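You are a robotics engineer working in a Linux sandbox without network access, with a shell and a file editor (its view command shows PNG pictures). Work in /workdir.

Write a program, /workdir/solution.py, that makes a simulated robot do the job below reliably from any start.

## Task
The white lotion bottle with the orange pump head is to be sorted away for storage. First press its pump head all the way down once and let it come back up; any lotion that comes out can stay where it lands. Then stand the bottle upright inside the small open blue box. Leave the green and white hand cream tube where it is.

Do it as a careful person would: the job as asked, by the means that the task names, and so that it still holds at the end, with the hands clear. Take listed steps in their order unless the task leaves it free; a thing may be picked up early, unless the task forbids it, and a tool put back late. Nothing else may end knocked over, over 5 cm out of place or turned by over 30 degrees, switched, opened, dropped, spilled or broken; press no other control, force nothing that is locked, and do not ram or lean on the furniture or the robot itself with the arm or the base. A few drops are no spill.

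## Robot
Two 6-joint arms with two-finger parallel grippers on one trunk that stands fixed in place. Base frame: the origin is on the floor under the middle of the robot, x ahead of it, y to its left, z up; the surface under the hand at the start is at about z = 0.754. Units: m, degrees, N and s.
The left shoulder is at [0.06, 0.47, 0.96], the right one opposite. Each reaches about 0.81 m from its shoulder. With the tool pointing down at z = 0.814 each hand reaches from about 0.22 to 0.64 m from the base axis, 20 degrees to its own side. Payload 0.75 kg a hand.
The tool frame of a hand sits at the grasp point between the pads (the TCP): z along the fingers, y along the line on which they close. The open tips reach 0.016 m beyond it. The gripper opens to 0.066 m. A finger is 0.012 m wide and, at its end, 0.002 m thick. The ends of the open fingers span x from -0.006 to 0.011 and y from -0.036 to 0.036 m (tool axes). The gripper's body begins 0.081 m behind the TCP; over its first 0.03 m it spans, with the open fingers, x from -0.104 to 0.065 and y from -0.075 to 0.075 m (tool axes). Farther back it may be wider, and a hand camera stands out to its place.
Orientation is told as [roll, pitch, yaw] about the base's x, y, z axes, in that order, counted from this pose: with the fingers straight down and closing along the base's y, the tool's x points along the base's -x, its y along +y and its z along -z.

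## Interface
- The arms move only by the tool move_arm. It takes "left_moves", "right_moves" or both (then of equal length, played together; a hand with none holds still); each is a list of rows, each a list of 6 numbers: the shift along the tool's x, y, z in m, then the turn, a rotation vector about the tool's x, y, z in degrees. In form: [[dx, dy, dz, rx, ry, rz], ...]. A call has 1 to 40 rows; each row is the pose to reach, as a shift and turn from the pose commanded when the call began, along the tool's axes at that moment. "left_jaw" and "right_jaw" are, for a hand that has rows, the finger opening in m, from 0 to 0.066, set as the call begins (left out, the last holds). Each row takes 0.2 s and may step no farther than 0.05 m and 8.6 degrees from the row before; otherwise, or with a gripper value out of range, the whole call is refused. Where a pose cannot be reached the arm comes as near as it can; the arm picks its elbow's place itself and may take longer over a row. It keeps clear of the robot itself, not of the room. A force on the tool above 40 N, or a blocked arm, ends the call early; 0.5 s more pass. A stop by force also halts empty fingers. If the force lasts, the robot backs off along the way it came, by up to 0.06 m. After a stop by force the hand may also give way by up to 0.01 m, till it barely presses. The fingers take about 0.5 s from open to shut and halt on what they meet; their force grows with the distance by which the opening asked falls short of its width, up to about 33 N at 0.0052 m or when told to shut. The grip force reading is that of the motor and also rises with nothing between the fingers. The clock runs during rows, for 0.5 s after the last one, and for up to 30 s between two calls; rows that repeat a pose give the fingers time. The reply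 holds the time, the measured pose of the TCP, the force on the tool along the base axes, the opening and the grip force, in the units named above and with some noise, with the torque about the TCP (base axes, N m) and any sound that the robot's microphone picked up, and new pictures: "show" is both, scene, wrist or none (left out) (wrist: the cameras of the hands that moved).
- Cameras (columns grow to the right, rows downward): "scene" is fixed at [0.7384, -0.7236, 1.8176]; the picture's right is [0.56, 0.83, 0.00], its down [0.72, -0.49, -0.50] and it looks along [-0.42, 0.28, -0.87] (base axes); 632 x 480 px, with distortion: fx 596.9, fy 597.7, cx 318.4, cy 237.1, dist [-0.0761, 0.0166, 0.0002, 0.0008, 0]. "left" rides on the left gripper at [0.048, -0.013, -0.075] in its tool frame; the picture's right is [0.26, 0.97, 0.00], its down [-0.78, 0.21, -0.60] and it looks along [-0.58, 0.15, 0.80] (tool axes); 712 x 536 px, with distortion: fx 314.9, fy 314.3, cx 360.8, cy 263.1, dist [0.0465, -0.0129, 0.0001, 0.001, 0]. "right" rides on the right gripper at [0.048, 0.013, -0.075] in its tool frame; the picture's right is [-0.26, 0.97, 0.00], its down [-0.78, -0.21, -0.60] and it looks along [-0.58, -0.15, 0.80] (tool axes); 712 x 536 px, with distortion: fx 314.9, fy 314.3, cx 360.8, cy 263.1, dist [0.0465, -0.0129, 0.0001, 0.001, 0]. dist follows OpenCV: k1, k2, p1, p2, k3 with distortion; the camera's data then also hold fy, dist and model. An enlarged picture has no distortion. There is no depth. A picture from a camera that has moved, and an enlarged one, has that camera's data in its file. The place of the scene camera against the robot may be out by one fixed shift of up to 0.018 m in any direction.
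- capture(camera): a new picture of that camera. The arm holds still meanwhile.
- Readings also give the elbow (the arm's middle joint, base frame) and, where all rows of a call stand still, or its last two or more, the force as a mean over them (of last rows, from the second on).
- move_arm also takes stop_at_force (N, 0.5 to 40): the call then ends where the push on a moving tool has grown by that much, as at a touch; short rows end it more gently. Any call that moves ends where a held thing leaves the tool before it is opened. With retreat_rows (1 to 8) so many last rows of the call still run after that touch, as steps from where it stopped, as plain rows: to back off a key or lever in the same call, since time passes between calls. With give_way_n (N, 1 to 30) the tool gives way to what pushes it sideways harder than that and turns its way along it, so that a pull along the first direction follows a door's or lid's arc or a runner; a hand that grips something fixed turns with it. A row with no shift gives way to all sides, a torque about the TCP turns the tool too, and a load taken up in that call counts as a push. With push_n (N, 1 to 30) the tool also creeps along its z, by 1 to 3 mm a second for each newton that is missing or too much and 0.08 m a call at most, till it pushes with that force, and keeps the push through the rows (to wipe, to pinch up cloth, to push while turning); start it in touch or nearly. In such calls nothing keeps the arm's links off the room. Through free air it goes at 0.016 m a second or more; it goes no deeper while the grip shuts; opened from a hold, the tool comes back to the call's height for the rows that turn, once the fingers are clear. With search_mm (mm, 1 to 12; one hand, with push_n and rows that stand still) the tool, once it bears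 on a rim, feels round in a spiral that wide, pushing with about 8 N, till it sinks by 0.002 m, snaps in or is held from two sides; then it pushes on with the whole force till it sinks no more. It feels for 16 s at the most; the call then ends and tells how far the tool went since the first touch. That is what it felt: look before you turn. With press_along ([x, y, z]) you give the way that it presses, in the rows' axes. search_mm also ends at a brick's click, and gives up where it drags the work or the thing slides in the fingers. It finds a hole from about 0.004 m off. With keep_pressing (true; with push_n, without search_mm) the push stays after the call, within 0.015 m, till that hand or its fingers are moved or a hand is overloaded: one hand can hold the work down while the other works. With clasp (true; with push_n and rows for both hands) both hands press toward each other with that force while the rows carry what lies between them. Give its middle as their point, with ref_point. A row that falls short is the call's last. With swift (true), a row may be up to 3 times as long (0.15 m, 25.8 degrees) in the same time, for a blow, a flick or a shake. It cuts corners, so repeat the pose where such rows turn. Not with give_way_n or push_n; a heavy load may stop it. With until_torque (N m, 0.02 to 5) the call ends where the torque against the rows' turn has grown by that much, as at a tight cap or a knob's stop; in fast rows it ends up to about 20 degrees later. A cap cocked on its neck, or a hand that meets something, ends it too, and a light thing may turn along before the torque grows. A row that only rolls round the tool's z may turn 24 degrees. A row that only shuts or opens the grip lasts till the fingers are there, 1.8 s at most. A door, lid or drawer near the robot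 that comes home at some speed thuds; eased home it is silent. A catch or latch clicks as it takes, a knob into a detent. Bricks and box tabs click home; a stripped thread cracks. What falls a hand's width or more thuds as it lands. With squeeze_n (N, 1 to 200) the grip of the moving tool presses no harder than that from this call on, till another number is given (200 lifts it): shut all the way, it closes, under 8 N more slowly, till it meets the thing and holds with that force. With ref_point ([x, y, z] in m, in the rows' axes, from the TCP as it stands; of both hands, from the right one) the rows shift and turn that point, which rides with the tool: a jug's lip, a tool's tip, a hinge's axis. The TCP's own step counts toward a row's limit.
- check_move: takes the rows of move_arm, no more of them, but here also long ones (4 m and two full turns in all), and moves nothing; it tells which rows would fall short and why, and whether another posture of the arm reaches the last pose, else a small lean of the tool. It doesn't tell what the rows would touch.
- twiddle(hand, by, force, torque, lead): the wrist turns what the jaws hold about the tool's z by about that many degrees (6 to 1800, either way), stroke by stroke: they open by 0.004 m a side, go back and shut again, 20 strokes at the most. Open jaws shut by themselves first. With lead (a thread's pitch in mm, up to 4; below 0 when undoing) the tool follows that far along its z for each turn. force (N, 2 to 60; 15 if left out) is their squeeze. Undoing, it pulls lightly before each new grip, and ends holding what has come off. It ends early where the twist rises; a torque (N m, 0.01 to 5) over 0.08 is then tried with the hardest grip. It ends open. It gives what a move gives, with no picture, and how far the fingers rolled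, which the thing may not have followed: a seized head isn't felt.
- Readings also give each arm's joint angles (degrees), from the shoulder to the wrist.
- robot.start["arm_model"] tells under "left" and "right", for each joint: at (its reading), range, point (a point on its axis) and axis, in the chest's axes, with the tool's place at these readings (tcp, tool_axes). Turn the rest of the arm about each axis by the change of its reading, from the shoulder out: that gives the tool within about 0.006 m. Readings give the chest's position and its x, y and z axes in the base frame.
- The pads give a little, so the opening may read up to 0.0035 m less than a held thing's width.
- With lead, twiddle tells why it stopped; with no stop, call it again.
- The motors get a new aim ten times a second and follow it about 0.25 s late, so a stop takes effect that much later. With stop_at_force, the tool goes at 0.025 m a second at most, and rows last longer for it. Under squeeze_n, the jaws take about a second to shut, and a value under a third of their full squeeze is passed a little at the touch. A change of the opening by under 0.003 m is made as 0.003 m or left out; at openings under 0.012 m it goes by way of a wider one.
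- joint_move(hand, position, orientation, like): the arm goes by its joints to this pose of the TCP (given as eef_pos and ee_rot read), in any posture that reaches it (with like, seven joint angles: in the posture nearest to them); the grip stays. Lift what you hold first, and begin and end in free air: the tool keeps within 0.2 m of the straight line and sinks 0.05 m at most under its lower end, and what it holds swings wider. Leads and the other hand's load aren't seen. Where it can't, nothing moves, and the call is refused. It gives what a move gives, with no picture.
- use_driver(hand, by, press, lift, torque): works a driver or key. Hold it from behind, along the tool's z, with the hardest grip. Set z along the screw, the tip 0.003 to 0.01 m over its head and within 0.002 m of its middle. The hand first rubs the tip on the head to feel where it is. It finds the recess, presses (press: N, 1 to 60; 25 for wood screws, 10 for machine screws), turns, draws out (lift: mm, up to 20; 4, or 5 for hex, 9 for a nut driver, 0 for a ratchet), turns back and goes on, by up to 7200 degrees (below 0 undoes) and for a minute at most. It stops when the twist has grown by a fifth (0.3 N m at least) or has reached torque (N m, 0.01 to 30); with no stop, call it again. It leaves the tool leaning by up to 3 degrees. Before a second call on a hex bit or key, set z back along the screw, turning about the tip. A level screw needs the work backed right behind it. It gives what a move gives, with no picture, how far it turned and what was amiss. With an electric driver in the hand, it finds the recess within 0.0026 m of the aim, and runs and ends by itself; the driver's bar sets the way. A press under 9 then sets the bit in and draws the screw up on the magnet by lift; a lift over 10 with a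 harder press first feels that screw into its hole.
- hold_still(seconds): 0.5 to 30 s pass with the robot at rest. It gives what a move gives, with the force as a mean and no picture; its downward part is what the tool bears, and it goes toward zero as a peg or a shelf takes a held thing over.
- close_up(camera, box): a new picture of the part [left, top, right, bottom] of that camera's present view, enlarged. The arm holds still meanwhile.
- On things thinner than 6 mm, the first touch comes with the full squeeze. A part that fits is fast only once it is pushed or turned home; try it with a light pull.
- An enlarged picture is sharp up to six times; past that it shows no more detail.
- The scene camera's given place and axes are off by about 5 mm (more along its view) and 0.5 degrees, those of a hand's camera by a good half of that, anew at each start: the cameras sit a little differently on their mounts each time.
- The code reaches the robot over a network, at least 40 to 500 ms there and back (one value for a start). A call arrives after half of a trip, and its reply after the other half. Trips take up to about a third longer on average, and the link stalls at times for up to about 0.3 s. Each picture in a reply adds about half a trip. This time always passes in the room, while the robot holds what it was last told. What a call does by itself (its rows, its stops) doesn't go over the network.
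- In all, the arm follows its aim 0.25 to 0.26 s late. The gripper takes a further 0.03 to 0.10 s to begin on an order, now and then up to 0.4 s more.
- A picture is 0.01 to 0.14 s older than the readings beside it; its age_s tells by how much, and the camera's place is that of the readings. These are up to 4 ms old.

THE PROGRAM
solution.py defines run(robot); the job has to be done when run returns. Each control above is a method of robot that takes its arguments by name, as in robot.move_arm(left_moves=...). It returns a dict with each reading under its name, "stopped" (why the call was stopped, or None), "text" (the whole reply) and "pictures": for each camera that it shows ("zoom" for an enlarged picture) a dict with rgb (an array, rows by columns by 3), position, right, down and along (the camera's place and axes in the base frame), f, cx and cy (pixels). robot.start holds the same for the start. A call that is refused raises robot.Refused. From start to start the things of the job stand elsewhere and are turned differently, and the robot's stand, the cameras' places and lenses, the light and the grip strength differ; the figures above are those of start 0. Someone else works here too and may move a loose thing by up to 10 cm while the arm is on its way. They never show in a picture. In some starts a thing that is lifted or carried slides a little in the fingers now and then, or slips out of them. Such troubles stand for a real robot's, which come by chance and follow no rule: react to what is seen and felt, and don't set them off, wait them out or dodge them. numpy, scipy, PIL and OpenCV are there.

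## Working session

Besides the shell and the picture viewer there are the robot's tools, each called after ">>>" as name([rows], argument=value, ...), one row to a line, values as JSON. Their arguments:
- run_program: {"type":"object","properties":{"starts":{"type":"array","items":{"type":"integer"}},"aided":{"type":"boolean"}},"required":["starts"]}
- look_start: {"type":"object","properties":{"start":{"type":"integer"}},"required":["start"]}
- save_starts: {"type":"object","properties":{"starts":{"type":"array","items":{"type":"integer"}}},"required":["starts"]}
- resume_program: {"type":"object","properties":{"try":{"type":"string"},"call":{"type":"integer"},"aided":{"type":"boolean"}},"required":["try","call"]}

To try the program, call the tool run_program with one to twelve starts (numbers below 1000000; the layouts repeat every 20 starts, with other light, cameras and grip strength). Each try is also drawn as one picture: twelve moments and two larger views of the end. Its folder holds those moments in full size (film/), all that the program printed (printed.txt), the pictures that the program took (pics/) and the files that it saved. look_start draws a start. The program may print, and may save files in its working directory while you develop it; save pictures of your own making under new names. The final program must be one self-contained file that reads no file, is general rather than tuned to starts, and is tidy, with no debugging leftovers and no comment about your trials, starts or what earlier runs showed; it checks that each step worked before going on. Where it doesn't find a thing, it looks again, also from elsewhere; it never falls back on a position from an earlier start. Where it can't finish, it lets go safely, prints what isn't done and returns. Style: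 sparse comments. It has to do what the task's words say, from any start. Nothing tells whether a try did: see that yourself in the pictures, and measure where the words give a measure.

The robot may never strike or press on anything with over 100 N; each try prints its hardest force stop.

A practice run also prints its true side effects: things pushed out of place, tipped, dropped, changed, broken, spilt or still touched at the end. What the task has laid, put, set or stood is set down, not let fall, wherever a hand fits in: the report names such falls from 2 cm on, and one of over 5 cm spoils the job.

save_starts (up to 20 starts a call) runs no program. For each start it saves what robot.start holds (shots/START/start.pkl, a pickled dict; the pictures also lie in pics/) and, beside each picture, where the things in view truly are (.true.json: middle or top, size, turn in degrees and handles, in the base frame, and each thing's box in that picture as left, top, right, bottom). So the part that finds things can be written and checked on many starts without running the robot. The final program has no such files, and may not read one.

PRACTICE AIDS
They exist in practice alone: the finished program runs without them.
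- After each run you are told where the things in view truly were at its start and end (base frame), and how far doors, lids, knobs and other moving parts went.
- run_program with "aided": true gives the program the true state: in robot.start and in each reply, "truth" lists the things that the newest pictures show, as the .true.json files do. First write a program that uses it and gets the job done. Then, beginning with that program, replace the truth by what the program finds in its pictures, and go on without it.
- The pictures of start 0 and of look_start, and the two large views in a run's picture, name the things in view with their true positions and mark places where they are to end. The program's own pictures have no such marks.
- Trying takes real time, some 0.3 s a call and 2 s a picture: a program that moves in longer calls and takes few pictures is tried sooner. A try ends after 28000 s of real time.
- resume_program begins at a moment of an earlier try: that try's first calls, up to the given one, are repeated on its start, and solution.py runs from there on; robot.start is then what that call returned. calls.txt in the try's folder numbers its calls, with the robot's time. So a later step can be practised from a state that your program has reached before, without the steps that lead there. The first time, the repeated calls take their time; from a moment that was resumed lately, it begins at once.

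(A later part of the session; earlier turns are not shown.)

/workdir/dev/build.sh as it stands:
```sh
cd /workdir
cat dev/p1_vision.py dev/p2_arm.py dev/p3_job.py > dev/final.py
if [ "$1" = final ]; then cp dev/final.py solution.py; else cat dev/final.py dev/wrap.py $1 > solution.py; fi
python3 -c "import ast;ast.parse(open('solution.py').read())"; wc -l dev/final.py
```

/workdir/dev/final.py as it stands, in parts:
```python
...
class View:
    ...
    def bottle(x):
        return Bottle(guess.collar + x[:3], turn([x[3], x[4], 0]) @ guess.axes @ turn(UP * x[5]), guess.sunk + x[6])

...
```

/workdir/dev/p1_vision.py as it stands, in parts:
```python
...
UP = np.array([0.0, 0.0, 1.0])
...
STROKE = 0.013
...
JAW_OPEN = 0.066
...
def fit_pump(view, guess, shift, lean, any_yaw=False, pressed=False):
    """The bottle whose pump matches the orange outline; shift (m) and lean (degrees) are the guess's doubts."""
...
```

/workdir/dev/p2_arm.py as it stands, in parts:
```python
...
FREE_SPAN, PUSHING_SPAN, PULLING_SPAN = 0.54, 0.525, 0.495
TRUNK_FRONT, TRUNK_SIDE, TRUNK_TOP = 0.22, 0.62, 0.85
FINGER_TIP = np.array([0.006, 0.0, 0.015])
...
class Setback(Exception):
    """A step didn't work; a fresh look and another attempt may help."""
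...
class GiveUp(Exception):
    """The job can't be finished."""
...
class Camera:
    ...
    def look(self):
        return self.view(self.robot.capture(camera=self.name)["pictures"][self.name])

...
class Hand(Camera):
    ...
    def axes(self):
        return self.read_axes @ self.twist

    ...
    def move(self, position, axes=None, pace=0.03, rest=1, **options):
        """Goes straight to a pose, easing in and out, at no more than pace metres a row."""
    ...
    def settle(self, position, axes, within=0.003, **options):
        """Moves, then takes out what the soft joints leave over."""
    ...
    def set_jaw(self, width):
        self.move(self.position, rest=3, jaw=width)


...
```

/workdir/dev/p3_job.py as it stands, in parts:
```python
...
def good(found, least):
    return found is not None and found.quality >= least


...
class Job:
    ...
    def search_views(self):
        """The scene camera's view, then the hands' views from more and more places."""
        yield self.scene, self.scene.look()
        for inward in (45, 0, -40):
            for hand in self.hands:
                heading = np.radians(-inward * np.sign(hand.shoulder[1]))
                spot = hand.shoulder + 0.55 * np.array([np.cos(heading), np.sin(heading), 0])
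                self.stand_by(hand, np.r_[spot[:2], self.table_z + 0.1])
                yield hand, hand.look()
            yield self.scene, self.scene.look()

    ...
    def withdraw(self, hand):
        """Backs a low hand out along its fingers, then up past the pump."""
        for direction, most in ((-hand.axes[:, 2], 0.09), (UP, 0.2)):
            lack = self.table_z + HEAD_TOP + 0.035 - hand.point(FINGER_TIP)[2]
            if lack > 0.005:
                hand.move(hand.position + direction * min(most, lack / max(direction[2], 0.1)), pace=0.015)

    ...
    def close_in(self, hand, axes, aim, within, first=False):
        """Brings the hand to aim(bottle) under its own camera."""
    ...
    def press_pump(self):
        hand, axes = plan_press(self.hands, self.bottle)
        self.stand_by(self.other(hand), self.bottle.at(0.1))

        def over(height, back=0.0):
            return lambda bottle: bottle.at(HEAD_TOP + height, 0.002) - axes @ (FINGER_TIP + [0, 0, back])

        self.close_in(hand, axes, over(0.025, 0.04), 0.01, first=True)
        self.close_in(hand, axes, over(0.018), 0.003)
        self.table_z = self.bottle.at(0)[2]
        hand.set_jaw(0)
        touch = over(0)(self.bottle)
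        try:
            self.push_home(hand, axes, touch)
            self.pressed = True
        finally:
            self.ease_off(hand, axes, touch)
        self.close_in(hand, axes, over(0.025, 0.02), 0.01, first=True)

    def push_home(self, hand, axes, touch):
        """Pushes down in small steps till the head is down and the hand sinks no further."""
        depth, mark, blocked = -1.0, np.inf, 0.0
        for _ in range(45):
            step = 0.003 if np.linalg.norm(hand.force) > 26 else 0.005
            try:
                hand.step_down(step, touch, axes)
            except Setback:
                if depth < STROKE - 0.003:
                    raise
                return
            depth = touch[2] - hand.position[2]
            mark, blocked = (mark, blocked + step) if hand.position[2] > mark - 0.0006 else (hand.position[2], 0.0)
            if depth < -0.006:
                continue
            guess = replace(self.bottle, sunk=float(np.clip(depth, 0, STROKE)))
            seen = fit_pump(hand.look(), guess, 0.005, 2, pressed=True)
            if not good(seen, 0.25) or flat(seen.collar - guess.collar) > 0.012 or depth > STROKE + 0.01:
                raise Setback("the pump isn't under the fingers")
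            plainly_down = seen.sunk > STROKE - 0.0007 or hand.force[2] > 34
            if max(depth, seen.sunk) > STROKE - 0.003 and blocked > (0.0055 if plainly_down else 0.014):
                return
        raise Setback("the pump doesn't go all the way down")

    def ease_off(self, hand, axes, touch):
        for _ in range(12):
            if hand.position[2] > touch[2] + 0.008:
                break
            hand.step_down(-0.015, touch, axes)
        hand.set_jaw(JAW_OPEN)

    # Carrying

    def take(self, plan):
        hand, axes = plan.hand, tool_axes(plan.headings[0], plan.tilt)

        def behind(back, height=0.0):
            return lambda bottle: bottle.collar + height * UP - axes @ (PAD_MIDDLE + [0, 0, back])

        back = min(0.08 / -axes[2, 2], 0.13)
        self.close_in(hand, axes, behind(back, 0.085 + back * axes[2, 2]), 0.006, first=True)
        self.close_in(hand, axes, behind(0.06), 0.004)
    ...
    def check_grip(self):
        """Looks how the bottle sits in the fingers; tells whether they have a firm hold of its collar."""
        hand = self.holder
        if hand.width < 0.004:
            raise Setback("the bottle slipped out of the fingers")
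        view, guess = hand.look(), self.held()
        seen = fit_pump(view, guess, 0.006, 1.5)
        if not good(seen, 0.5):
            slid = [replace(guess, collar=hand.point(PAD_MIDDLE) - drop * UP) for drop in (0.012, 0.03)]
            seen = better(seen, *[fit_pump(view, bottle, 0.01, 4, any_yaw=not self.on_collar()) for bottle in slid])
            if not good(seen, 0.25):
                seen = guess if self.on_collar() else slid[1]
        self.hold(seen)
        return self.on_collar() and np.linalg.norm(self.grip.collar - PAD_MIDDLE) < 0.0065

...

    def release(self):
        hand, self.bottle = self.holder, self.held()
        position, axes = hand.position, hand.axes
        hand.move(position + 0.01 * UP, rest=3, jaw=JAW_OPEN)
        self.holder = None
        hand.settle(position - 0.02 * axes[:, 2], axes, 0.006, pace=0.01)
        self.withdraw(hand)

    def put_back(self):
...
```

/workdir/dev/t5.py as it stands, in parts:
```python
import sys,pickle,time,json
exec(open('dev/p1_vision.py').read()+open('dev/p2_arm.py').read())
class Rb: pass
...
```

```bash
cd /workdir && cat dev/p1_vision.py
```

```text
"""Press the lotion pump once, then stand the bottle in the blue box."""
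from contextlib import suppress
from dataclasses import dataclass, replace
from itertools import product

import cv2
import numpy as np
from scipy.ndimage import map_coordinates
from scipy.optimize import least_squares
from scipy.spatial.transform import Rotation

UP = np.array([0.0, 0.0, 1.0])
TOOL_DOWN = np.diag([-1.0, 1.0, -1.0])
ROUGH_TABLE_Z = 0.75

# The bottle, in heights above its foot.
HEAD_TOP = 0.205
COLLAR_MID = 0.165
COLLAR_RADIUS = 0.0162
BODY_RADIUS = 0.036
STROKE = 0.013

BOX_HALF = 0.055
BOX_HEIGHT = 0.053
BOX_FLOOR = 0.004
TUBE_HEIGHT = 0.14
TUBE_RADIUS = 0.032

JAW_OPEN = 0.066
# A finger's outline in tool axes, y counted from its pad: inner edge, tip, outer ridge.
FINGER = np.array([[-22.6, 5.8, -42.2], [-3.1, 0.7, 15.8], [7.4, 0.9, 16.3], [14.2, 15.3, -17.2]]) / 1000


def unit(v):
    return v / (np.linalg.norm(v, axis=-1, keepdims=True) + 1e-12)


def turn(vector):
    return Rotation.from_rotvec(vector).as_matrix()


def rotvec(matrix):
    return Rotation.from_matrix(matrix).as_rotvec()


def turn_between(a, b):
    axis = np.cross(a, b)
    return turn(unit(axis) * np.arctan2(np.linalg.norm(axis), a @ b))


def flat(v):
    return float(np.hypot(v[0], v[1]))


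def bearing(v):
    return float(np.degrees(np.arctan2(v[1], v[0])))


def lathe(profile, x=0.0):
    a = np.linspace(0, 2 * np.pi, 32, endpoint=False)
    return np.vstack([np.c_[x + r * np.cos(a), r * np.sin(a), np.full(32, z)] for r, z in profile])


def head_shape():
    points = []
    for inset, z in ((0.7, 194.7), (0, 195.4), (0, 204.3), (0.7, 205.0)):
        for x, y in ((-10 + inset, 8.3), (-8.5, 9.8 - inset), (4.8, 10.8 - inset),
                     (36.4, 5 - inset), (37.6 - inset, 3.8)):
            points += [(x, y, z), (x, -y, z)]
    return np.array(points)


def from_collar(*parts_mm):
    return [part / 1000 - COLLAR_MID * UP for part in parts_mm]


# Convex parts about the collar's middle, with the nozzle along x.
FIXED_PARTS = from_collar(lathe([(15.7, 157.9), (16.2, 158.4), (16.2, 171.8), (7, 174.5)]),
                          lathe([(6.8, 172), (6.8, 177.2), (6.3, 177.7)]),
                          lathe([(4, 177), (4, 192)]))
SLIDING_PARTS = from_collar(head_shape(), lathe([(2.6, 188.3), (2.6, 197)], 34.8), lathe([(4, 190), (4, 196)]))
BODY, = from_collar(lathe([(31, 0), (34.5, 2), (36, 6), (36, 118), (35, 125), (32, 131), (17, 150)]))


@dataclass
class Bottle:
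    collar: np.ndarray
    axes: np.ndarray
    sunk: float = 0.0
    quality: float = 0.0

    def at(self, height, ahead=0.0):
        return self.collar + self.axes @ [ahead, 0, height - COLLAR_MID]

    def place(self, part):
        return part @ self.axes.T + self.collar

    def pump(self):
        return [self.place(p) for p in FIXED_PARTS + [p - self.sunk * UP for p in SLIDING_PARTS]]

    @property
    def lean(self):
        return float(np.degrees(np.arccos(np.clip(self.axes[2, 2], -1, 1))))


@dataclass
class Box:
    centre: np.ndarray
    yaw: float
    quality: float

    def gap(self, foot):
        """The room between the walls and a bottle that stands at foot."""
        beyond = np.abs((foot - self.centre) @ turn(self.yaw * UP)) - BOX_HALF
        return flat(np.maximum(beyond, 0)) - BODY_RADIUS


class View:
    """An undistorted picture with its camera; the rows of axes are right, down and along."""

    def __init__(self, picture, position, axes):
        self.position, self.axes = position, axes
        self.lens = np.array([[picture["f"], 0, picture["cx"]],
                              [0, picture.get("fy", picture["f"]), picture["cy"]], [0, 0, 1]])
        rgb = np.ascontiguousarray(picture["rgb"])
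        self.clear = np.ones(rgb.shape[:2], np.uint8)
        if picture.get("dist") is not None:
            dist = np.array(picture["dist"], float)
            rgb, self.clear = cv2.undistort(rgb, self.lens, dist), cv2.undistort(self.clear, self.lens, dist)
        self.clear = cv2.erode(self.clear, np.ones((3, 3)), borderValue=0)
        self.rgb = cv2.GaussianBlur(rgb.astype(np.float32) / 255, (0, 0), 0.8)
        self.hue, self.sat, self.val = cv2.split(cv2.cvtColor(self.rgb, cv2.COLOR_RGB2HSV))

    def project(self, points):
        q = (points - self.position) @ (self.lens @ self.axes).T
        return q[..., :2] / np.maximum(q[..., 2:], 1e-3)

    def ray(self, pixel):
        return unit(np.linalg.solve(self.lens, [pixel[0], pixel[1], 1]) @ self.axes)

    def on_level(self, pixel, z):
        ray = self.ray(pixel)
        return self.position + ray * (z - self.position[2]) / min(ray[2], -1e-3)

    def scale(self, point):
        return self.lens[0, 0] / max((point - self.position) @ self.axes[2], 0.02)

    def cover(self, parts, grow=0):
        mask = np.zeros_like(self.clear)
        for part in parts:
            hull = cv2.convexHull(np.clip(self.project(part), -1e4, 1e4).round().astype(np.int32))
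            cv2.fillConvexPoly(mask, hull, 1)
            if grow:
                cv2.polylines(mask, [hull], True, 1, 2 * int(np.ceil(grow)))
        return mask > 0

    def coloured(self, hues, sat, val):
        return (self.hue > hues[0]) & (self.hue < hues[1]) & (self.sat > sat) & (self.val > val) & (self.clear > 0)


def sample(image, pixels):
    return map_coordinates(image, [pixels[..., 1], pixels[..., 0]], order=1, mode="nearest")


def blobs(mask, least):
    """The connected patches of a mask as (mask, middle), largest first."""
    count, labels, stats, middles = cv2.connectedComponentsWithStats(mask.astype(np.uint8))
    order = sorted(range(1, count), key=lambda k: -stats[k, cv2.CC_STAT_AREA])
    return [(labels == k, middles[k]) for k in order[:12] if stats[k, cv2.CC_STAT_AREA] >= least]


def grid(*reach_and_step):
    ticks = [np.arange(-round(r / s), round(r / s) + 1) * s for r, s in reach_and_step]
    return np.stack(np.meshgrid(*ticks), -1).reshape(-1, len(ticks))


def fingers(width):
    return [(FINGER + [0, width / 2, 0]) * [1, side, 1] for side in (1, -1)]


def mount_error(views):
    """The shift of a hand camera that puts the open fingers on their edges, from views given in tool axes."""
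    points, tangents, weights = [], [], []
    for side, outline in zip((1, -1), fingers(JAW_OPEN)):
        for k, (count, first, last) in enumerate(((20, 0.1, 0.97), (6, 0.2, 0.8), (16, 0.03, 0.9))):
            edge = outline[k + 1] - outline[k]
            points += [outline[k] + t * edge for t in np.linspace(first, last, count)]
            tangents += [edge * side * 0.01] * count
            weights += [12 / count] * count
    points, weights, project = np.array(points), np.array(weights), views[0].project
    normals = unit(project(points + tangents) - project(points)) @ [[0, -1], [1, 0]]
    grey = np.max([view.val for view in views], 0)
    soft = cv2.GaussianBlur(np.log(grey + 0.05), (0, 0), 2)
    shifts = grid((0.012, 0.001), (0.009, 0.001), (0.018, 0.0015))
    pixels = project(points - shifts[:, None])
    rise = sample(soft, pixels + 5 * normals) - sample(soft, pixels - 5 * normals)
    best = shifts[np.argmax(np.tanh(2 * rise) @ weights)]
    for reach in (10, 5):
        steps = np.arange(-reach, reach + 0.1, 0.25)
        pixels = project(points - best)
        slope = np.diff(sample(grey, pixels[:, None] + steps[:, None] * normals[:, None]))
        peak = np.maximum(slope - 0.6 * slope.max(1, keepdims=True), 0)
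        edges = pixels + normals * (peak @ (steps[:-1] + 0.125) / (peak.sum(1) + 1e-12))[:, None]
        trust = np.clip(slope.max(1) / 0.004 - 0.5, 0, 1) * np.sqrt(weights) * sample(views[0].clear, edges)
        best = least_squares(lambda x: np.r_[((project(points - x) - edges) * normals).sum(1) * trust, x / 0.008],
                             best + 1e-4, x_scale=0.001, loss="soft_l1", f_scale=0.5).x
    return best


def orange_patches(view):
    mask = view.coloured((15, 39), 0.55, 0.07).astype(np.uint8)
    mask = cv2.morphologyEx(mask, cv2.MORPH_OPEN, np.ones((3, 3)))
    return [(patch, middle) for patch, middle in blobs(mask, 20)
            if np.median(view.hue[patch]) < 37.5 and np.median(view.sat[patch]) > 0.6]


def pump_outline(view, near):
    """The orange mask around a point, and those points of its outline that no finger of this hand borders."""
    reach = 0.06 * view.scale(near)
    patches = [p for p, middle in orange_patches(view) if np.linalg.norm(middle - view.project(near)) < reach]
    if not patches:
        return None, []
    hue, val = np.median(view.hue[patches[0]]), np.median(view.val[patches[0]])
    apart = cv2.distanceTransform((~np.any(patches, 0)).astype(np.uint8), cv2.DIST_L2, 3)
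    sheen = (view.rgb[..., 0] - view.rgb[..., 1] > 0.15 * view.val) & view.coloured((5, hue + 3), 0.2, 0.4 * val)
    mask = view.coloured((hue - 14, hue + 7), 0.48, 0.3 * val) & (apart < 4.5)
    wide = cv2.morphologyEx((sheen & ~mask & (apart < reach / 6)).astype(np.uint8), cv2.MORPH_OPEN, np.ones((3, 3)))
    mask = mask.astype(np.uint8) | wide
    mask = cv2.morphologyEx(cv2.medianBlur(mask, 3), cv2.MORPH_CLOSE, np.ones((3, 3)))
    redness = view.rgb[..., 0] - view.rgb[..., 2]
    free = cv2.erode(view.clear, np.ones((7, 7)))
    steps = np.arange(-3, 3.1, 0.5)
    points = [np.zeros((0, 2))]
    for contour in cv2.findContours(mask, cv2.RETR_EXTERNAL, cv2.CHAIN_APPROX_NONE)[0]:
        if len(contour) < 16:
            continue
        cv2.drawContours(mask, [contour], -1, 1, -1)
        c = contour[:, 0]
        normals = unit((np.roll(c, -3, 0) - np.roll(c, 3, 0)).astype(float)) @ [[0, 1], [-1, 0]]
        fall = np.maximum(-np.diff(sample(redness, c[:, None] + steps[:, None] * normals[:, None])), 0) ** 2
        offset = fall @ (steps[:-1] + 0.25) / (fall.sum(1) + 1e-12)
        points.append((c + offset[:, None] * normals)[free[c[:, 1], c[:, 0]] > 0])
    points = np.vstack(points)
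    return mask > 0, points[::max(1, len(points) // 120)]


def outside(view, parts, pixels):
    """How far pixels lie outside the joint outline of convex parts."""
    gaps = []
    for part in parts:
        q = view.project(part)
        hull = q[cv2.convexHull(q.astype(np.float32), returnPoints=False)[:, 0]]
        normals = unit(np.roll(hull, -1, 0) - hull) @ [[0, -1], [1, 0]]
        gaps.append((pixels @ normals.T - (normals * hull).sum(1)).max(1))
    return np.min(gaps, 0)


def fit_pump(view, guess, shift, lean, any_yaw=False, pressed=False):
    """The bottle whose pump matches the orange outline; shift (m) and lean (degrees) are the guess's doubts."""
    middle = guess.at(0.185)
    mask, pixels = pump_outline(view, middle)
    if len(pixels) < 25:
        return None
    noise = max(0.5, 0.00025 * view.scale(middle))
    doubt = np.r_[np.broadcast_to(shift, 3), np.radians([lean, lean, 60]), 0.02 if pressed else 1e-5]
    lit = (view.clear > 0) & (view.val > 0.45 * np.median(view.val[mask]))

    def bottle(x):
        return Bottle(guess.collar + x[:3], turn([x[3], x[4], 0]) @ guess.axes @ turn(UP * x[5]), guess.sunk + x[6])

    def misfit(x, soft):
        gap = outside(view, bottle(x).pump(), pixels) / (noise * soft)
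        knee = np.where(gap > 0, 2.0, 1.0)
        return np.r_[0.5 * np.sign(gap) * knee * np.sqrt(np.log1p((gap / knee) ** 2)), (x - wanted(x)) / doubt]

    def wanted(x):
        return np.r_[np.zeros(5), x[5] * any_yaw, 0]

    def solve(x, soft, rounds):
        return least_squares(misfit, x, x_scale=[0.005] * 3 + [0.05, 0.05, 0.2, 0.005], args=(soft,),
                             max_nfev=rounds, ftol=1e-3)

    def rated(x):
        found = bottle(solve(solve(x, 3, 12).x, 1, 20).x)
        close = np.mean(np.abs(outside(view, found.pump(), pixels)) < 2.5 * noise)
        drawn = view.cover(found.pump())
        overlap = (drawn & mask).sum() / ((drawn & lit) | mask).sum()
        return replace(found, quality=float(close * overlap))

    start = np.array([1e-3] * 5 + [0.1, 0])
    best = rated(solve(start, 10, 12).x)
    if any_yaw and best.quality < 0.8:
        rough = [solve(start + np.eye(7)[5] * yaw, 10, 10) for yaw in np.radians(np.arange(45, 360, 45))]
        rough.sort(key=lambda result: result.cost)
        best = max([best] + [rated(result.x) for result in rough[:2]], key=lambda found: found.quality)
    return best


def edge_field(view, blur):
    """Edges away from blue print as complex numbers: the size is near 1 on any clear edge, the angle twice its own."""
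    red, green, blue = cv2.split(np.log(cv2.GaussianBlur(view.rgb, (0, 0), blur) + 0.03))
    slopes = [np.gradient(channel) for channel in (green, 1.5 * (blue - red))]
    field = sum((across + 1j * down) ** 2 for down, across in slopes)
    window = np.ones((2 * int(1.5 * blur) + 1,) * 2)
    usable = cv2.erode(view.clear * ~view.coloured((200, 240), 0.35, 0.03), window, iterations=2)
    return field * usable / (cv2.dilate(np.abs(field), window) + 6 * np.median(np.abs(field)) + 1e-9)


def body_outline(view, bottle):
    """Complex pixels along the body's sides and foot, the edges' directions there, and which are on the foot."""
    corners = view.project(bottle.place(BODY))
    order = cv2.convexHull(corners.astype(np.float32), returnPoints=False)[:, 0]
    corners, low = corners @ [1, 1j], BODY[:, 2] < 0.01 - COLLAR_MID
    marks = []
    for a, b in zip(order, np.roll(order, 1)):
        if low[a] or low[b]:
            edge = corners[b] - corners[a]
            count = int(np.clip(np.ceil(abs(edge) / (0.008 * view.scale(bottle.collar))), 1, 20))
            marks += [(corners[a] + edge * (k + 0.5) / count, -edge.conjugate() / edge, low[a] and low[b])
                      for k in range(count)]
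    return [np.array(column) for column in zip(*marks)]


def fit_body(view, guess):
    """The guess, shifted and rolled till the sides and the foot of its body lie on the picture's edges."""
    foot = guess.at(0)
    scale, origin = view.scale(foot), view.project(foot) @ [1, 1j]
    points, directions, on_foot = body_outline(view, guess)
    field = edge_field(view, max(1.0, 0.001 * scale))
    place, warp, quality = origin, 1 + 0j, 0.0
    for reach, step, swing, twist, zoom in ((0.028, 0.002, 10, 2, 0.04), (0.003, 0.0005, 1.5, 0.5, 0.015)):
        soft = cv2.GaussianBlur(np.dstack([field.real, field.imag]), (0, 0), 0.6 * step * scale) @ [1, 1j]
        places = place + grid((reach, step), (reach, step)) @ [scale, 1j * scale]
        found = []
        for roll, grow in grid((swing, twist), (2 * zoom, zoom)):
            trial = warp * np.exp(grow + 1j * np.radians(roll))
            pixels = places[:, None] + trial * (points - origin)
            match = (sample(soft, np.dstack([pixels.real, pixels.imag])) * directions).real
            score = np.sqrt(match[:, on_foot].mean(1).clip(0) * match[:, ~on_foot].mean(1).clip(0))
            found.append((score.max(), places[score.argmax()], trial))
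        quality, place, warp = max(found, key=lambda option: option[0])
    ray = view.ray([place.real, place.imag])
    axes = turn(np.angle(warp) * ray) @ guess.axes
    foot = view.position + ray * np.linalg.norm(foot - view.position)
    return Bottle(foot + COLLAR_MID * axes[:, 2], axes, quality=float(quality))


def box_marks(view, centre, yaw, gap):
    """Weighted points about the box's centre on both sides of its blue walls' edges, and points on its far rim."""
    sight = unit(centre + BOX_HEIGHT / 2 * UP - view.position)
    corners = np.array([[1, 1, 0], [-1, 1, 0], [-1, -1, 0], [1, -1, 0]]) * BOX_HALF @ turn(UP * yaw).T
    sides = (corners + np.roll(corners, 1, 0)) / 2
    facing = (unit(sides) * unit(view.position - centre - sides)).sum(1)
    along = np.linspace(0.05, 0.95, 8)[:, None]
    top = BOX_HEIGHT * UP
    walls, weights, rim = [np.zeros((0, 3))], [], []

    def edge(a, b, inward, depth, weight):
        normal = unit(np.cross(b - a, sight))
        normal *= np.sign(normal @ inward)
        line = a + along * (b - a)
        walls.extend([line + depth * normal, line - gap * normal])
        weights.extend([weight] * len(line) + [-weight] * len(line))

    for k in range(4):
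        a, b = corners[k - 1], corners[k]
        if facing[k] > 0.08:
            depth = min(gap, facing[k] * BOX_HEIGHT / 2)
            edge(a, b, UP, depth, facing[k])
            edge(a * 0.98 + top, b * 0.98 + top, -UP, depth, 1)
            for end, other, neighbour in ((a, b, k - 1), (b, a, (k + 1) % 4)):
                if facing[neighbour] <= 0.08:
                    edge(end, end + top, other - end, gap, 0.5)
        else:
            rim.append((a + along * (b - a)) * 0.99 + top)
    return np.vstack(walls), np.array(weights), np.vstack(rim)


def fit_box(view, guess, reach, bottle=None):
    """The box on the level of the guess, within reach of it, whose edges match the picture's blue best."""
    scale = view.scale(guess)
    usable = view.clear > 0
    if bottle is not None:
        usable &= ~view.cover([bottle.place(BODY)] + bottle.pump(), 0.004 * view.scale(bottle.collar))
    blueness = (view.rgb[..., 2] - view.rgb[..., 0]) / (view.val + 0.04)
    blue = np.clip((blueness - 0.22) / 0.15, 0, 1) * (view.coloured((208, 232), 0.25, 0.05) & usable)
    size = 2 * int(0.002 * scale) + 5
    lines = cv2.morphologyEx(np.maximum(blueness, -0.2), cv2.MORPH_TOPHAT, np.ones((size, size)))
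    light = cv2.blur(view.val, (size, size)) > 0.4 * np.percentile(view.val, 90)
    lines = np.clip((lines - 0.05) / 0.06, 0, 1) * (usable & light & (blueness > -0.03))
    best = Box(np.array(guess, float), 0.0, 0.0)
    for span, step, swing, twist, gap in ((reach, 0.005, 45, 7.5, 0.007), (0.008, 0.002, 9, 3, 0.004),
                                          (0.003, 0.0006, 3, 0.75, 0.002)):
        gap = max(gap, 1.5 / scale)
        wall_map = cv2.GaussianBlur(blue, (0, 0), gap * scale / 2)
        thick = np.ones((2 * int(0.4 * gap * scale) + 1,) * 2)
        rim_map = cv2.GaussianBlur(cv2.dilate(lines, thick), (0, 0), gap * scale / 3)
        rim_map -= cv2.GaussianBlur(rim_map, (0, 0), 2 * gap * scale)
        centres = best.centre + grid((span, step), (span, step), (0, 1))
        found = []
        for yaw in best.yaw + np.radians(np.arange(-swing, swing + 0.1, twist)):
            walls, weights, rim = box_marks(view, best.centre, yaw, gap)
            score = sample(wall_map, view.project(centres[:, None] + walls)) @ weights
            score += 1.5 * sample(rim_map, view.project(centres[:, None] + rim)).sum(1)
            score /= weights[weights > 0].sum() + len(rim)
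            found.append(Box(centres[score.argmax()], yaw, float(score.max())))
        best = max(found, key=lambda box: box.quality)
    return best


def find_tube(view, table_z):
    """Where the tube stands, by its green cap."""
    red, green, blue = cv2.split(cv2.GaussianBlur(view.rgb, (0, 0), 1))
    greenness = (green - np.maximum(red, blue)) / (green + 0.05) * view.clear
    mask = cv2.morphologyEx((greenness > 0.1).astype(np.uint8), cv2.MORPH_CLOSE, np.ones((5, 5)))
    for patch, middle in blobs(mask, 20):
        spot = view.on_level(middle, table_z + 0.025)
        if flat(spot) < 1.2 and greenness[patch].max() > 0.17 and np.sqrt(patch.sum()) / view.scale(spot) < 0.09:
            return spot + 0.015 * unit((spot - view.position) * [1, 1, 0]) - 0.025 * UP
    return None
```

```bash
cd /workdir && cp -r dev dev_backup_$(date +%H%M) && python3 - <<'EOF'
import re
p='dev/p3_job.py'
s=open(p).read()
s=s.replace("for inward in (45, 0, -40):","for inward in (45, 0, -25):")
s=s.replace("""        position, axes = hand.position, hand.axes
        hand.move(position + 0.01 * UP, rest=3, jaw=JAW_OPEN)
        self.holder = None
        hand.settle(position - 0.02 * axes[:, 2], axes, 0.006, pace=0.01)
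        self.withdraw(hand)
""","""        position, axes, empty = hand.position, hand.axes, hand.width < JAW_EMPTY
        if not empty:
            hand.move(position + 0.01 * UP, rest=3, jaw=JAW_OPEN)
        self.holder = None
        hand.settle(position - 0.02 * axes[:, 2], axes, 0.006, pace=0.01)
        self.withdraw(hand)
        if empty:
            hand.set_jaw(JAW_OPEN)
""")
s=s.replace("""    def release(self):
""","""    def release(self):
        \"\"\"Lets go and backs off; fingers that have lost the bottle open only once they are clear of it.\"\"\"
""")
s=s.replace("if hand.width < 0.004:","if hand.width < JAW_EMPTY:")
s=s.replace("""        self.close_in(hand, axes, over(0.025, 0.02), 0.01, first=True)

""","""        self.close_in(hand, axes, over(0.025, 0.02), 0.01, first=True)
        self.await_rise(hand)

""")
s=s.replace("""        depth, mark, blocked = -1.0, np.inf, 0.0
""","""        depth, mark, blocked, plainly_down = -1.0, np.inf, 0.0, False
""")
s=s.replace("""                raise Setback("the pump isn't under the fingers")
            plainly_down = seen.sunk > STROKE - 0.0007 or hand.force[2] > 34
            if max(depth, seen.sunk) > STROKE - 0.003 and blocked > (0.0055 if plainly_down else 0.014):
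                return
""","""                if plainly_down:
                    return
                raise Setback("the pump isn't under the fingers")
            nearly_down = max(depth, seen.sunk) > STROKE - 0.003
            plainly_down = nearly_down and (seen.sunk > STROKE - 0.0007 or hand.force[2] > 34)
            if nearly_down and blocked > (0.0055 if plainly_down else 0.014):
                return
""")
s=s.replace("""        hand.set_jaw(JAW_OPEN)

    # Carrying
""","""        hand.set_jaw(JAW_OPEN)

    def await_rise(self, hand):
        for _ in range(6):
            seen = fit_pump(hand.look(), self.bottle, 0.005, 2, pressed=True)
            if not good(seen, 0.5) or seen.sunk < STROKE / 3:
                return
            self.robot.hold_still(seconds=1)
        raise GiveUp("the pump head doesn't come back up")

    # Carrying
""")
open(p,'w').write(s)
p='dev/p1_vision.py'
s=open(p).read()
s=s.replace("JAW_OPEN = 0.066\n","JAW_OPEN = 0.066\nJAW_EMPTY = 0.004\n")
open(p,'w').write(s)
p='dev/p2_arm.py'
s=open(p).read()
s=s.replace("TRUNK_FRONT, TRUNK_SIDE, TRUNK_TOP = 0.22, 0.62, 0.85","TRUNK_FRONT, TRUNK_SIDE = 0.22, 0.62")
open(p,'w').write(s)
EOF
cat dev/wrap.py; ls dev; python3 -m pyflakes --version
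```

```text
# ---- development wrapper ----
import pickle as _pk, time as _time
np.set_printoptions(precision=1, suppress=True, linewidth=220)
_run = run
_D = {'log': [], 'pic': 0, 'truth': {}, 'fits': [], 'job': None}
def _say(*a): _D['log'].append(' '.join(str(x) for x in a))
def _true():
    T = _D['truth']
    if ' pump' not in T or 'ottle' not in T: return None
    top = np.array(T[' pump']['handles'][0]); mid = np.array(T['ottle']['centre'])
    ax = -np.array(T[' pump']['axis']); ax = unit(ax + unit(top - mid))
    return Bottle((mid + ax * 0.0765 + top + ax * (T[' pump']['now'] - 0.04)) / 2, turn_between(UP, ax) @ turn(UP * np.radians(T['ottle']['yaw'] + 180)), T[' pump']['now'])
class _Proxy:
    def __init__(s, r): s.r = r; s.start = r.start; s.Refused = r.Refused; s.keep(r.start)
    def keep(s, r):
        if r.get('truth') is not None: _D['truth'].pop(' pump', 0); _D['truth'].pop('ottle', 0)
        for t in r.get('truth') or []:
            if 'body lotion' not in t['name'] and t['name'] not in ('card box', 'gift box', 'hand cream tube'): continue
            _D['truth'][t['name'][-5:]] = t
            if t['name'] == 'gift box': _D['truth']['d box'] = {'top': list(np.array(t['centre']) - [0, 0, 0.022])}
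    def __getattr__(s, n):
        def f(**k):
            r = getattr(s.r, n)(**k); s.keep(r); _D['pic'] += 1; _D['reply'] = r
            if r.get('pictures'): _D['picture'] = list(r['pictures'].values())[0]
            if n in ('move_arm', 'joint_move'):
                h = k.get('hand') or ('left' if 'left_moves' in k else 'right'); b = _true()
                extra = [l for l in r['text'].split('\n') if not l.startswith(('t:', 'left', 'right', 'chest', 'stop'))]
                if b is not None and 'd box' in _D['truth'] and _D['job'] and _D['job'].holder: extra.append('foot-box %s' % ((b.at(0) - _D['truth']['d box']['top']) * 1000))
                _say('  #%d' % _D['pic'], r['t'], h[0], len(k.get(h + '_moves', [])), np.array(r[h + '_eef_pos']) * 1000, np.array(r[h + '_ee_rot']), 'F', np.array(r[h + '_ft_force']), 'w', r[h + '_grip_width'], r[h + '_finger_force'], 'j%.0f,%.0f' % tuple(r[h + '_joint angles'][4:6]), (r['stopped'] or '')[:70], extra or '',
                     '' if b is None else '| %s lean %.1f sunk %.1f' % (b.collar * 1000, b.lean, b.sunk * 1000))
                if b is not None: _D.setdefault('hist', []).append((b.sunk, b.lean, _D['job'] is not None and _D['job'].pressed, (b.at(0) - _D['truth']['d box']['top']) * 1000 if 'd box' in _D['truth'] else np.full(3, 999)))
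                _D['maxF'] = max(_D.get('maxF', 0), np.linalg.norm(r[h + '_ft_force']))
            return r
        return f
_fp, _fb = fit_pump, fit_box
def _keep(kind, view, a, k):
    _D['fits'].append(dict(kind=kind, call=_D['pic'], picture=_D.get('picture'), position=view.position, axes=view.axes, clear=np.packbits(view.clear), a=[vars(x) if isinstance(x, Bottle) else x for x in a], k=k, truth=dict(_D['truth']), held=_D['job'].holder is not None))
def fit_pump(view, *a, **k):
    r = _fp(view, *a, **k); b = _true(); _keep('pump', view, a, k)
    _say('  #%d pump' % _D['pic'], None if r is None else 'q%.2f %s lean %.1f sunk %.1f' % (r.quality, r.collar * 1000, r.lean, r.sunk * 1000), '' if r is None or b is None else 'err %s' % ((r.collar - b.collar) * 1000))
    return r
def fit_box(view, *a, **k):
    r = _fb(view, *a, **k); b = _true(); _keep('box', view, a, k); e = ''
    if b is not None and 'd box' in _D['truth']:
        x = np.array(_D['truth']['d box']['top']); e = 'err %s relerr %s' % ((r.centre - x)[:2] * 1000, (r.centre - a[2].at(0) - x + b.at(0))[:2] * 1000)
    _say('  #%d box q%.2f' % (_D['pic'], r.quality), r.centre * 1000, 'from', view.position * 100, e)
    return r
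_fbo = fit_body
def fit_body(view, *a):
    r = _fbo(view, *a); _keep('body', view, a, {}); _say('  #%d body q%.2f' % (_D['pic'], r.quality), (r.at(0) - a[0].at(0)) * 1000); return r
def _trace(cls, name):
    g = getattr(cls, name)
    def f(s, *a, **k):
        _D['job'] = s
        _say(name, *[x.name if isinstance(x, Camera) else ('%s tilt %d heads %s cost %.1f' % (x.hand.name, x.tilt, x.headings[[0, -1]], x.cost) if isinstance(x, Carry) else '') for x in a])
        try: r = g(s, *a, **k)
        except Exception as e: _say('!!', name, repr(e)); raise
        b = _true()
        if b is not None and s.bottle is not None and name in ('inspect', 'check_grip', 'locate_box'):
            _say('  =', name, 'collar err', (s.bottle.collar - b.collar) * 1000, 'foot err', (s.bottle.at(0) - b.at(0)) * 1000,
                 'FUSED %s' % ((s.box.centre - s.bottle.at(0) - _D['truth']['d box']['top'] + b.at(0))[:2] * 1000) if name == 'locate_box' else '')
        if name == 'check_grip': _say('  grip', s.grip.collar * 1000, s.grip.axes[:, 2] * 57.3)
        return r
    setattr(cls, name, f)
for _n in 'find_bottle find_box inspect locate_box stand_by press_pump push_home ease_off take check_grip carry bring enter_box lower release store_bottle put_back right_bottle'.split():
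    if hasattr(Job, _n): _trace(Job, _n)
def run(robot):
    t = _time.process_time()
    try: _run(_Proxy(robot))
    finally:
        H = _D.get('hist', []); e = ''
        if H:
            rim = [h[3][:2] for h in H if h[3][2] < 52 and flat(h[3]) < 40]
            e = 'presses %d presslean %.1f lean %.1f later sunk %.1f rim %s' % (sum(a[0] < 0.005 <= b[0] for a, b in zip(H, H[1:])), max([h[1] for h in H if h[0] > 0.0005 or not h[2]], default=0), max(h[1] for h in H),
                 1000 * max([b[0] for a, b in zip(H, H[1:]) if a[2] and b[0] > a[0] + 1e-4], default=0), rim[0] if rim else None) + ' final %s' % ([h[3] for h in H][-1])
        print('maxF %.0f cpu %.0f' % (_D.get('maxF', 0), _time.process_time() - t), e)
        if _D['job']: _say('mount', [h.shift * 1000 for h in _D['job'].hands], 'twist', [np.degrees(rotvec(h.twist)) for h in _D['job'].hands])
        open('trace.txt', 'w').write('\n'.join(_D['log']) + '\n'); _pk.dump(_D['fits'], open('fits.pkl', 'wb'))
bodyfit.py
build.sh
colors.py
e1.py
e2.py
e3.py
explib.py
final.py
fingerfit.py
mont.py
p1_vision.py
p2_arm.py
p3_job.py
shapefit.py
show.py
t1.py
t10.py
t11.py
t2.py
t3.py
t4.py
t5.py
t6.py
t7.py
t8.py
t9.py
tr.sh
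wrap.py
x1.py
python3.13: No module named pyflakes
```

```bash
cd /workdir && cat dev/x1.py | head -30; cat > dev/x2.py <<'EOF'

# ---- experiment: wrong beliefs ----
_S = {}
def _once(name, count, what):
    g = getattr(Job, name)
    def f(s, *a, **k):
        _S[name] = _S.get(name, 0) + 1
        if _S[name] == count:
            ang = _S['rng'].uniform(0, 6.28); d = _S['rng'].uniform(0.06, 0.1) * np.array([np.cos(ang), np.sin(ang), 0])
            print('SHIFT', what, 'at', name, count, d * 1000)
            if what == 'bottle': s.bottle = replace(s.bottle, collar=s.bottle.collar + d)
            else: s.box = replace(s.box, centre=s.box.centre + d)
        return g(s, *a, **k)
    setattr(Job, name, f)
_run0 = _run
def _run(robot):
    seed = int(abs(robot.start['left_eef_pos'][0] * 1e4 + robot.start['right_eef_pos'][1] * 7e4))
    _S['rng'] = np.random.default_rng(seed)
    mode = _S['rng'].integers(4)
    if mode == 0: _once('press_pump', 1, 'bottle')
    if mode == 1: _once('take', 1, 'bottle')
    if mode == 2: _once('store_bottle', 1, 'box')
    if mode == 3: _once('note_tube', 1, 'box')
    _run0(robot)
EOF
sh dev/build.sh dev/x2.py
```

```text
def _run(robot):
    job = Job(robot); job.find_bottle(); job.find_box()
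    h = job.hands[1]
    plan = Carry(h, 57, np.array([h.heading(job.bottle.collar)] * 2), None, 0)
    job.stand_by(job.hands[0], job.box.centre)
    job.take(plan)
    def span(): return np.linalg.norm(h.position - 0.2 * h.read_axes[:, 2] - h.shoulder) * 1000
    def go(tag, d, pace, axes=None):
        st = ''; s0 = span()
        try: h.move(h.position + d, axes, pace=pace, rest=0)
        except Setback as s: st = 'STOP'
        print(tag, 'span %.0f>%.0f r %.0f z %.0f' % (s0, span(), flat(h.position - h.shoulder) * 1000, h.position[2] * 1000), 'Fr %.0f Fz %.0f' % (h.force @ u, h.force[2]), st)
        if not job.on_collar(): raise GiveUp('slip')
        return st
    u = unit((h.position - h.shoulder) * [1, 1, 0])
    try:
        go('lift', 0.055 * UP, 0.004)
        for k in range(3):
            if go('in', -0.02 * u, 0.001): go('lift', 0.03 * UP, 0.004)
            for pace in (0.002, 0.005, 0.016):
                if go('in %.3f' % pace, -0.02 * u, pace): go('lift', 0.03 * UP, 0.004)
                elif go('  out', 0.02 * u, 0.003): go('lift', 0.03 * UP, 0.004)
    except GiveUp as e: print(e)
    job.put_back()
1203 dev/final.py
```

>>> run_program(starts=[60,61,62,63,64,65,66,67,68,69], aided=true)

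```text
start 60: the program ran to its end; ended at 177 s after 138 calls; force stops 0; side effects: none; picture: runs/020_start60/film.png
truly, at the start (base frame, m): body lotion pump bottle pump middle [0.515, 0.062, 0.946], slid to -0.0 (shut 0.0, open 0.013); body lotion pump bottle middle [0.51, 0.054, 0.836], turned -124.0 degrees; card box top [0.567, -0.213, 0.752], turned -141.0 degrees; white plastic pouch middle [0.223, 0.644, 0.754]; upper organiser drawer middle [0.66, 0.708, 0.815], slid to 0.0 (shut 0.0, open 0.13); hand cream tube middle [0.32, 0.185, 0.818], turned -47.0 degrees
truly, at the end (base frame, m): body lotion pump bottle pump middle [0.581, -0.215, 0.95], slid to -0.0 (shut 0.0, open 0.013); body lotion pump bottle middle [0.571, -0.216, 0.84], turned -176.0 degrees; card box top [0.567, -0.213, 0.752], turned -141.0 degrees; hand cream tube middle [0.32, 0.185, 0.818], turned -47.0 degrees
truly, parts that move: body lotion pump bottle pump slides from 0 (shut) to 13 (open) mm: -0 at the start, -0 to 13 on the way, -0 at the end; upper organiser drawer slides from 0 (shut) to 130 (open) mm: 0 at the start, 0 to 0 on the way, 0 at the end; binder clip jaw turns from 0 (shut) to 40 (open) degrees: -0 at the start, -0 to -0 on the way, -0 at the end
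SHIFT bottle at press_pump 1 [-38.9 -58.    0. ]
Trying again: the bottle has moved
maxF 26 cpu 10 presses 1 presslean 1.2 lean 3.0 later sunk 0.0 rim [ 0.3 -2.8] final [ 4.  -3.  -0.3]

start 61: the program ran to its end; ended at 106 s after 108 calls; force stops 0; side effects: none; picture: runs/020_start61/film.png
truly, at the start (base frame, m): body lotion pump bottle pump middle [0.365, 0.04, 0.941], slid to -0.0 (shut 0.0, open 0.013); body lotion pump bottle middle [0.359, 0.048, 0.831], turned 128.0 degrees; card box top [0.549, 0.0, 0.747], turned -25.0 degrees; hand cream tube middle [0.305, 0.154, 0.813], turned -51.0 degrees; gift box middle [0.549, 0.0, 0.769], turned -25.0 degrees
truly, at the end (base frame, m): body lotion pump bottle pump middle [0.546, -0.012, 0.945], slid to -0.0 (shut 0.0, open 0.013); body lotion pump bottle middle [0.547, -0.002, 0.835], turned 84.0 degrees; card box top [0.549, 0.0, 0.747], turned -25.0 degrees; hand cream tube middle [0.305, 0.154, 0.813], turned -51.0 degrees
truly, parts that move: body lotion pump bottle pump slides from 0 (shut) to 13 (open) mm: -0 at the start, -0 to 13 on the way, -0 at the end; binder clip jaw turns from 0 (shut) to 40 (open) degrees: -0 at the start, -0 to -0 on the way, -0 at the end
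SHIFT box at note_tube 1 [93.9 10.2  0. ]
maxF 33 cpu 8 presses 1 presslean 1.6 lean 3.4 later sunk 0.0 rim [ 3.7 -2.1] final [-2.  -2.  -0.3]

start 62: the program ran to its end; ended at 157 s after 179 calls; force stops 0; side effects: none; picture: runs/020_start62/film.png
truly, at the start (base frame, m): body lotion pump bottle pump middle [0.456, 0.13, 0.942], slid to -0.0 (shut 0.0, open 0.013); body lotion pump bottle middle [0.449, 0.137, 0.832], turned 134.0 degrees; card box top [0.548, -0.131, 0.748], turned -77.0 degrees; hand cream tube middle [0.311, 0.255, 0.814], turned -51.0 degrees
truly, at the end (base frame, m): body lotion pump bottle pump middle [0.555, -0.139, 0.946], slid to -0.0 (shut 0.0, open 0.013); body lotion pump bottle middle [0.55, -0.131, 0.836], turned 125.0 degrees; card box top [0.548, -0.131, 0.748], turned -77.0 degrees; hand cream tube middle [0.311, 0.255, 0.814], turned -51.0 degrees
truly, parts that move: body lotion pump bottle pump slides from 0 (shut) to 13 (open) mm: -0 at the start, -0 to 13 on the way, -0 at the end; binder clip jaw turns from 0 (shut) to 40 (open) degrees: -0 at the start, -0 to -0 on the way, -0 at the end
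SHIFT bottle at press_pump 1 [-81.2 -29.5   0. ]
Trying again: the bottle has moved
maxF 29 cpu 13 presses 1 presslean 1.2 lean 1.9 later sunk 0.0 rim [3.  4.7] final [ 2.   0.  -0.3]

start 63: the program ran to its end; ended at 132 s after 150 calls; force stops 0; side effects: none; picture: runs/020_start63/film.png
truly, at the start (base frame, m): body lotion pump bottle pump middle [0.411, 0.098, 0.953], slid to -0.0 (shut 0.0, open 0.013); body lotion pump bottle middle [0.415, 0.089, 0.843], turned -65.0 degrees; card box top [0.577, 0.01, 0.758], turned -128.0 degrees; hand cream tube middle [0.279, 0.253, 0.824], turned -44.0 degrees
truly, at the end (base frame, m): body lotion pump bottle pump middle [0.57, 0.016, 0.957], slid to -0.0 (shut 0.0, open 0.013); body lotion pump bottle middle [0.577, 0.009, 0.847], turned -43.0 degrees; hand cream tube middle [0.279, 0.253, 0.824], turned -44.0 degrees
truly, parts that move: body lotion pump bottle pump slides from 0 (shut) to 13 (open) mm: -0 at the start, -0 to 13 on the way, -0 at the end; binder clip jaw turns from 0 (shut) to 40 (open) degrees: -0 at the start, -0 to -0 on the way, -0 at the end
SHIFT box at store_bottle 1 [29.7 69.6  0. ]
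Trying again: the bottle slipped out of the fingers
maxF 31 cpu 10 presses 1 presslean 1.2 lean 12.5 later sunk 0.3 rim [ 0.7 -2.1] final [ 0.  -1.   0.2]

start 64: the program ran to its end; ended at 125 s after 114 calls; force stops 0; side effects: none; picture: runs/020_start64/film.png
truly, at the start (base frame, m): body lotion pump bottle pump middle [0.465, -0.749, 0.958], slid to -0.0 (shut 0.0, open 0.013); body lotion pump bottle middle [0.469, -0.758, 0.848], turned -66.0 degrees; card box top [0.23, -0.766, 0.763], turned 168.0 degrees; hand cream tube middle [0.546, -0.601, 0.829], turned -134.0 degrees
truly, at the end (base frame, m): body lotion pump bottle pump middle [0.225, -0.76, 0.962], slid to -0.0 (shut 0.0, open 0.013); body lotion pump bottle middle [0.227, -0.769, 0.852], turned -77.0 degrees; card box top [0.23, -0.766, 0.763], turned 168.0 degrees; gift box middle [0.23, -0.766, 0.785], turned 168.0 degrees
truly, parts that move: body lotion pump bottle pump slides from 0 (shut) to 13 (open) mm: -0 at the start, -0 to 13 on the way, -0 at the end; binder clip jaw turns from 0 (shut) to 40 (open) degrees: -0 at the start, -0 to -0 on the way, -0 at the end
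SHIFT box at store_bottle 1 [ 90.8 -28.4   0. ]
maxF 30 cpu 9 presses 1 presslean 1.4 lean 5.6 later sunk 0.0 rim [-3.  -4.7] final [-3.  -3.   0.2]

start 65: the program ran to its end; ended at 178 s after 176 calls; force stops 0; side effects: none; picture: runs/020_start65/film.png
truly, at the start (base frame, m): body lotion pump bottle pump middle [0.435, 0.071, 0.951], slid to -0.0 (shut 0.0, open 0.013); body lotion pump bottle middle [0.434, 0.081, 0.841], turned 97.0 degrees; card box top [0.576, -0.206, 0.757], turned -141.0 degrees; white plastic pouch middle [0.269, 0.597, 0.759]; hand cream tube middle [0.283, 0.06, 0.823], turned -47.0 degrees; clear tape middle [0.314, 0.548, 0.762]
truly, at the end (base frame, m): body lotion pump bottle pump middle [0.583, -0.216, 0.955], slid to -0.0 (shut 0.0, open 0.013); body lotion pump bottle middle [0.579, -0.207, 0.845], turned 113.0 degrees; card box top [0.576, -0.206, 0.757], turned -141.0 degrees; hand cream tube middle [0.283, 0.06, 0.823], turned -47.0 degrees
truly, parts that move: body lotion pump bottle pump slides from 0 (shut) to 13 (open) mm: -0 at the start, -0 to 13 on the way, -0 at the end; binder clip jaw turns from 0 (shut) to 40 (open) degrees: -0 at the start, -0 to -0 on the way, -0 at the end
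SHIFT bottle at take 1 [-2.7 94.   0. ]
Trying again: the bottle has moved
maxF 28 cpu 14 presses 1 presslean 1.3 lean 3.1 later sunk 0.0 rim [2.9 1.9] final [ 3.  -1.  -0.3]

start 66: the program ran to its end; ended at 119 s after 125 calls; force stops 0; side effects: none; picture: runs/020_start66/film.png
truly, at the start (base frame, m): body lotion pump bottle pump middle [0.387, 0.109, 0.95], slid to -0.0 (shut 0.0, open 0.013); body lotion pump bottle middle [0.395, 0.115, 0.84], turned 40.0 degrees; card box top [0.495, -0.061, 0.756], turned -11.0 degrees; hand cream tube middle [0.27, 0.118, 0.822], turned -45.0 degrees; gift box middle [0.495, -0.061, 0.778], turned -11.0 degrees
truly, at the end (base frame, m): body lotion pump bottle pump middle [0.489, -0.07, 0.954], slid to -0.0 (shut 0.0, open 0.013); body lotion pump bottle middle [0.495, -0.062, 0.844], turned 53.0 degrees; hand cream tube middle [0.27, 0.118, 0.822], turned -45.0 degrees
truly, parts that move: body lotion pump bottle pump slides from 0 (shut) to 13 (open) mm: -0 at the start, -0 to 13 on the way, -0 at the end; binder clip jaw turns from 0 (shut) to 40 (open) degrees: -0 at the start, -0 to -0 on the way, -0 at the end
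SHIFT bottle at press_pump 1 [-78.   16.1   0. ]
Trying again: the bottle has moved
maxF 29 cpu 8 presses 1 presslean 1.3 lean 2.7 later sunk 0.0 rim [ 0.  -4.1] final [ 0.  -1.  -0.3]

start 67: the program ran to its end; ended at 195 s after 200 calls; force stops 0; side effects: none; picture: runs/020_start67/film.png
truly, at the start (base frame, m): body lotion pump bottle pump middle [0.432, 0.136, 0.942], slid to -0.0 (shut 0.0, open 0.013); body lotion pump bottle middle [0.432, 0.146, 0.832], turned 90.0 degrees; card box top [0.63, -0.065, 0.747], turned -162.0 degrees; hand cream tube middle [0.412, 0.291, 0.813], turned -44.0 degrees
truly, at the end (base frame, m): body lotion pump bottle pump middle [0.624, -0.076, 0.946], slid to -0.0 (shut 0.0, open 0.013); body lotion pump bottle middle [0.629, -0.067, 0.836], turned 61.0 degrees; hand cream tube middle [0.412, 0.291, 0.813], turned -44.0 degrees
truly, parts that move: body lotion pump bottle pump slides from 0 (shut) to 13 (open) mm: -0 at the start, -0 to 13 on the way, -0 at the end; binder clip jaw turns from 0 (shut) to 40 (open) degrees: -0 at the start, -0 to -0 on the way, -0 at the end
SHIFT box at note_tube 1 [ 3.9 88.5  0. ]
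maxF 28 cpu 15 presses 1 presslean 1.1 lean 2.6 later sunk 0.0 rim [ 0.9 -1.1] final [-1.  -2.  -0.8]

start 68: the program ran to its end; ended at 120 s after 132 calls; force stops 0; side effects: none; picture: runs/020_start68/film.png
truly, at the start (base frame, m): body lotion pump bottle pump middle [0.599, -0.461, 0.958], slid to -0.0 (shut 0.0, open 0.013); body lotion pump bottle middle [0.589, -0.463, 0.848], turned -169.0 degrees; card box top [0.439, -0.735, 0.764], turned 83.0 degrees
truly, at the end (base frame, m): body lotion pump bottle pump middle [0.447, -0.739, 0.962], slid to -0.0 (shut 0.0, open 0.013); body lotion pump bottle middle [0.439, -0.734, 0.852], turned 153.0 degrees; gift box middle [0.439, -0.735, 0.786], turned 83.0 degrees
truly, parts that move: body lotion pump bottle pump slides from 0 (shut) to 13 (open) mm: -0 at the start, -0 to 13 on the way, -0 at the end; binder clip jaw turns from 0 (shut) to 40 (open) degrees: -0 at the start, -0 to -0 on the way, -0 at the end
SHIFT box at note_tube 1 [-88.6  40.3   0. ]
maxF 36 cpu 10 presses 1 presslean 0.8 lean 2.2 later sunk 0.0 rim [ 0.9 -0. ] final [ 0.   1.  -0.3]

start 69: the program ran to its end; ended at 125 s after 119 calls; force stops 0; side effects: none; picture: runs/020_start69/film.png
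truly, at the start (base frame, m): body lotion pump bottle pump middle [0.182, 0.859, 0.957], slid to -0.0 (shut 0.0, open 0.013); body lotion pump bottle middle [0.188, 0.867, 0.847], turned 50.0 degrees; card box top [0.378, 0.687, 0.762], turned 132.0 degrees
truly, at the end (base frame, m): body lotion pump bottle pump middle [0.369, 0.683, 0.961], slid to -0.0 (shut 0.0, open 0.013); body lotion pump bottle middle [0.378, 0.688, 0.851], turned 29.0 degrees; card box top [0.378, 0.687, 0.762], turned 132.0 degrees; gift box middle [0.378, 0.687, 0.784], turned 132.0 degrees; hand cream tube middle [0.077, 0.774, 0.828], turned -1.0 degrees
truly, parts that move: body lotion pump bottle pump slides from 0 (shut) to 13 (open) mm: -0 at the start, -0 to 13 on the way, -0 at the end; binder clip jaw turns from 0 (shut) to 40 (open) degrees: -0 at the start, -0 to -0 on the way, -0 at the end
SHIFT bottle at press_pump 1 [ 73.6 -30.1   0. ]
Trying again: the bottle has moved
maxF 33 cpu 10 presses 1 presslean 0.8 lean 2.4 later sunk 0.0 rim [-0.6  2. ] final [0.  1.  0.2]
```

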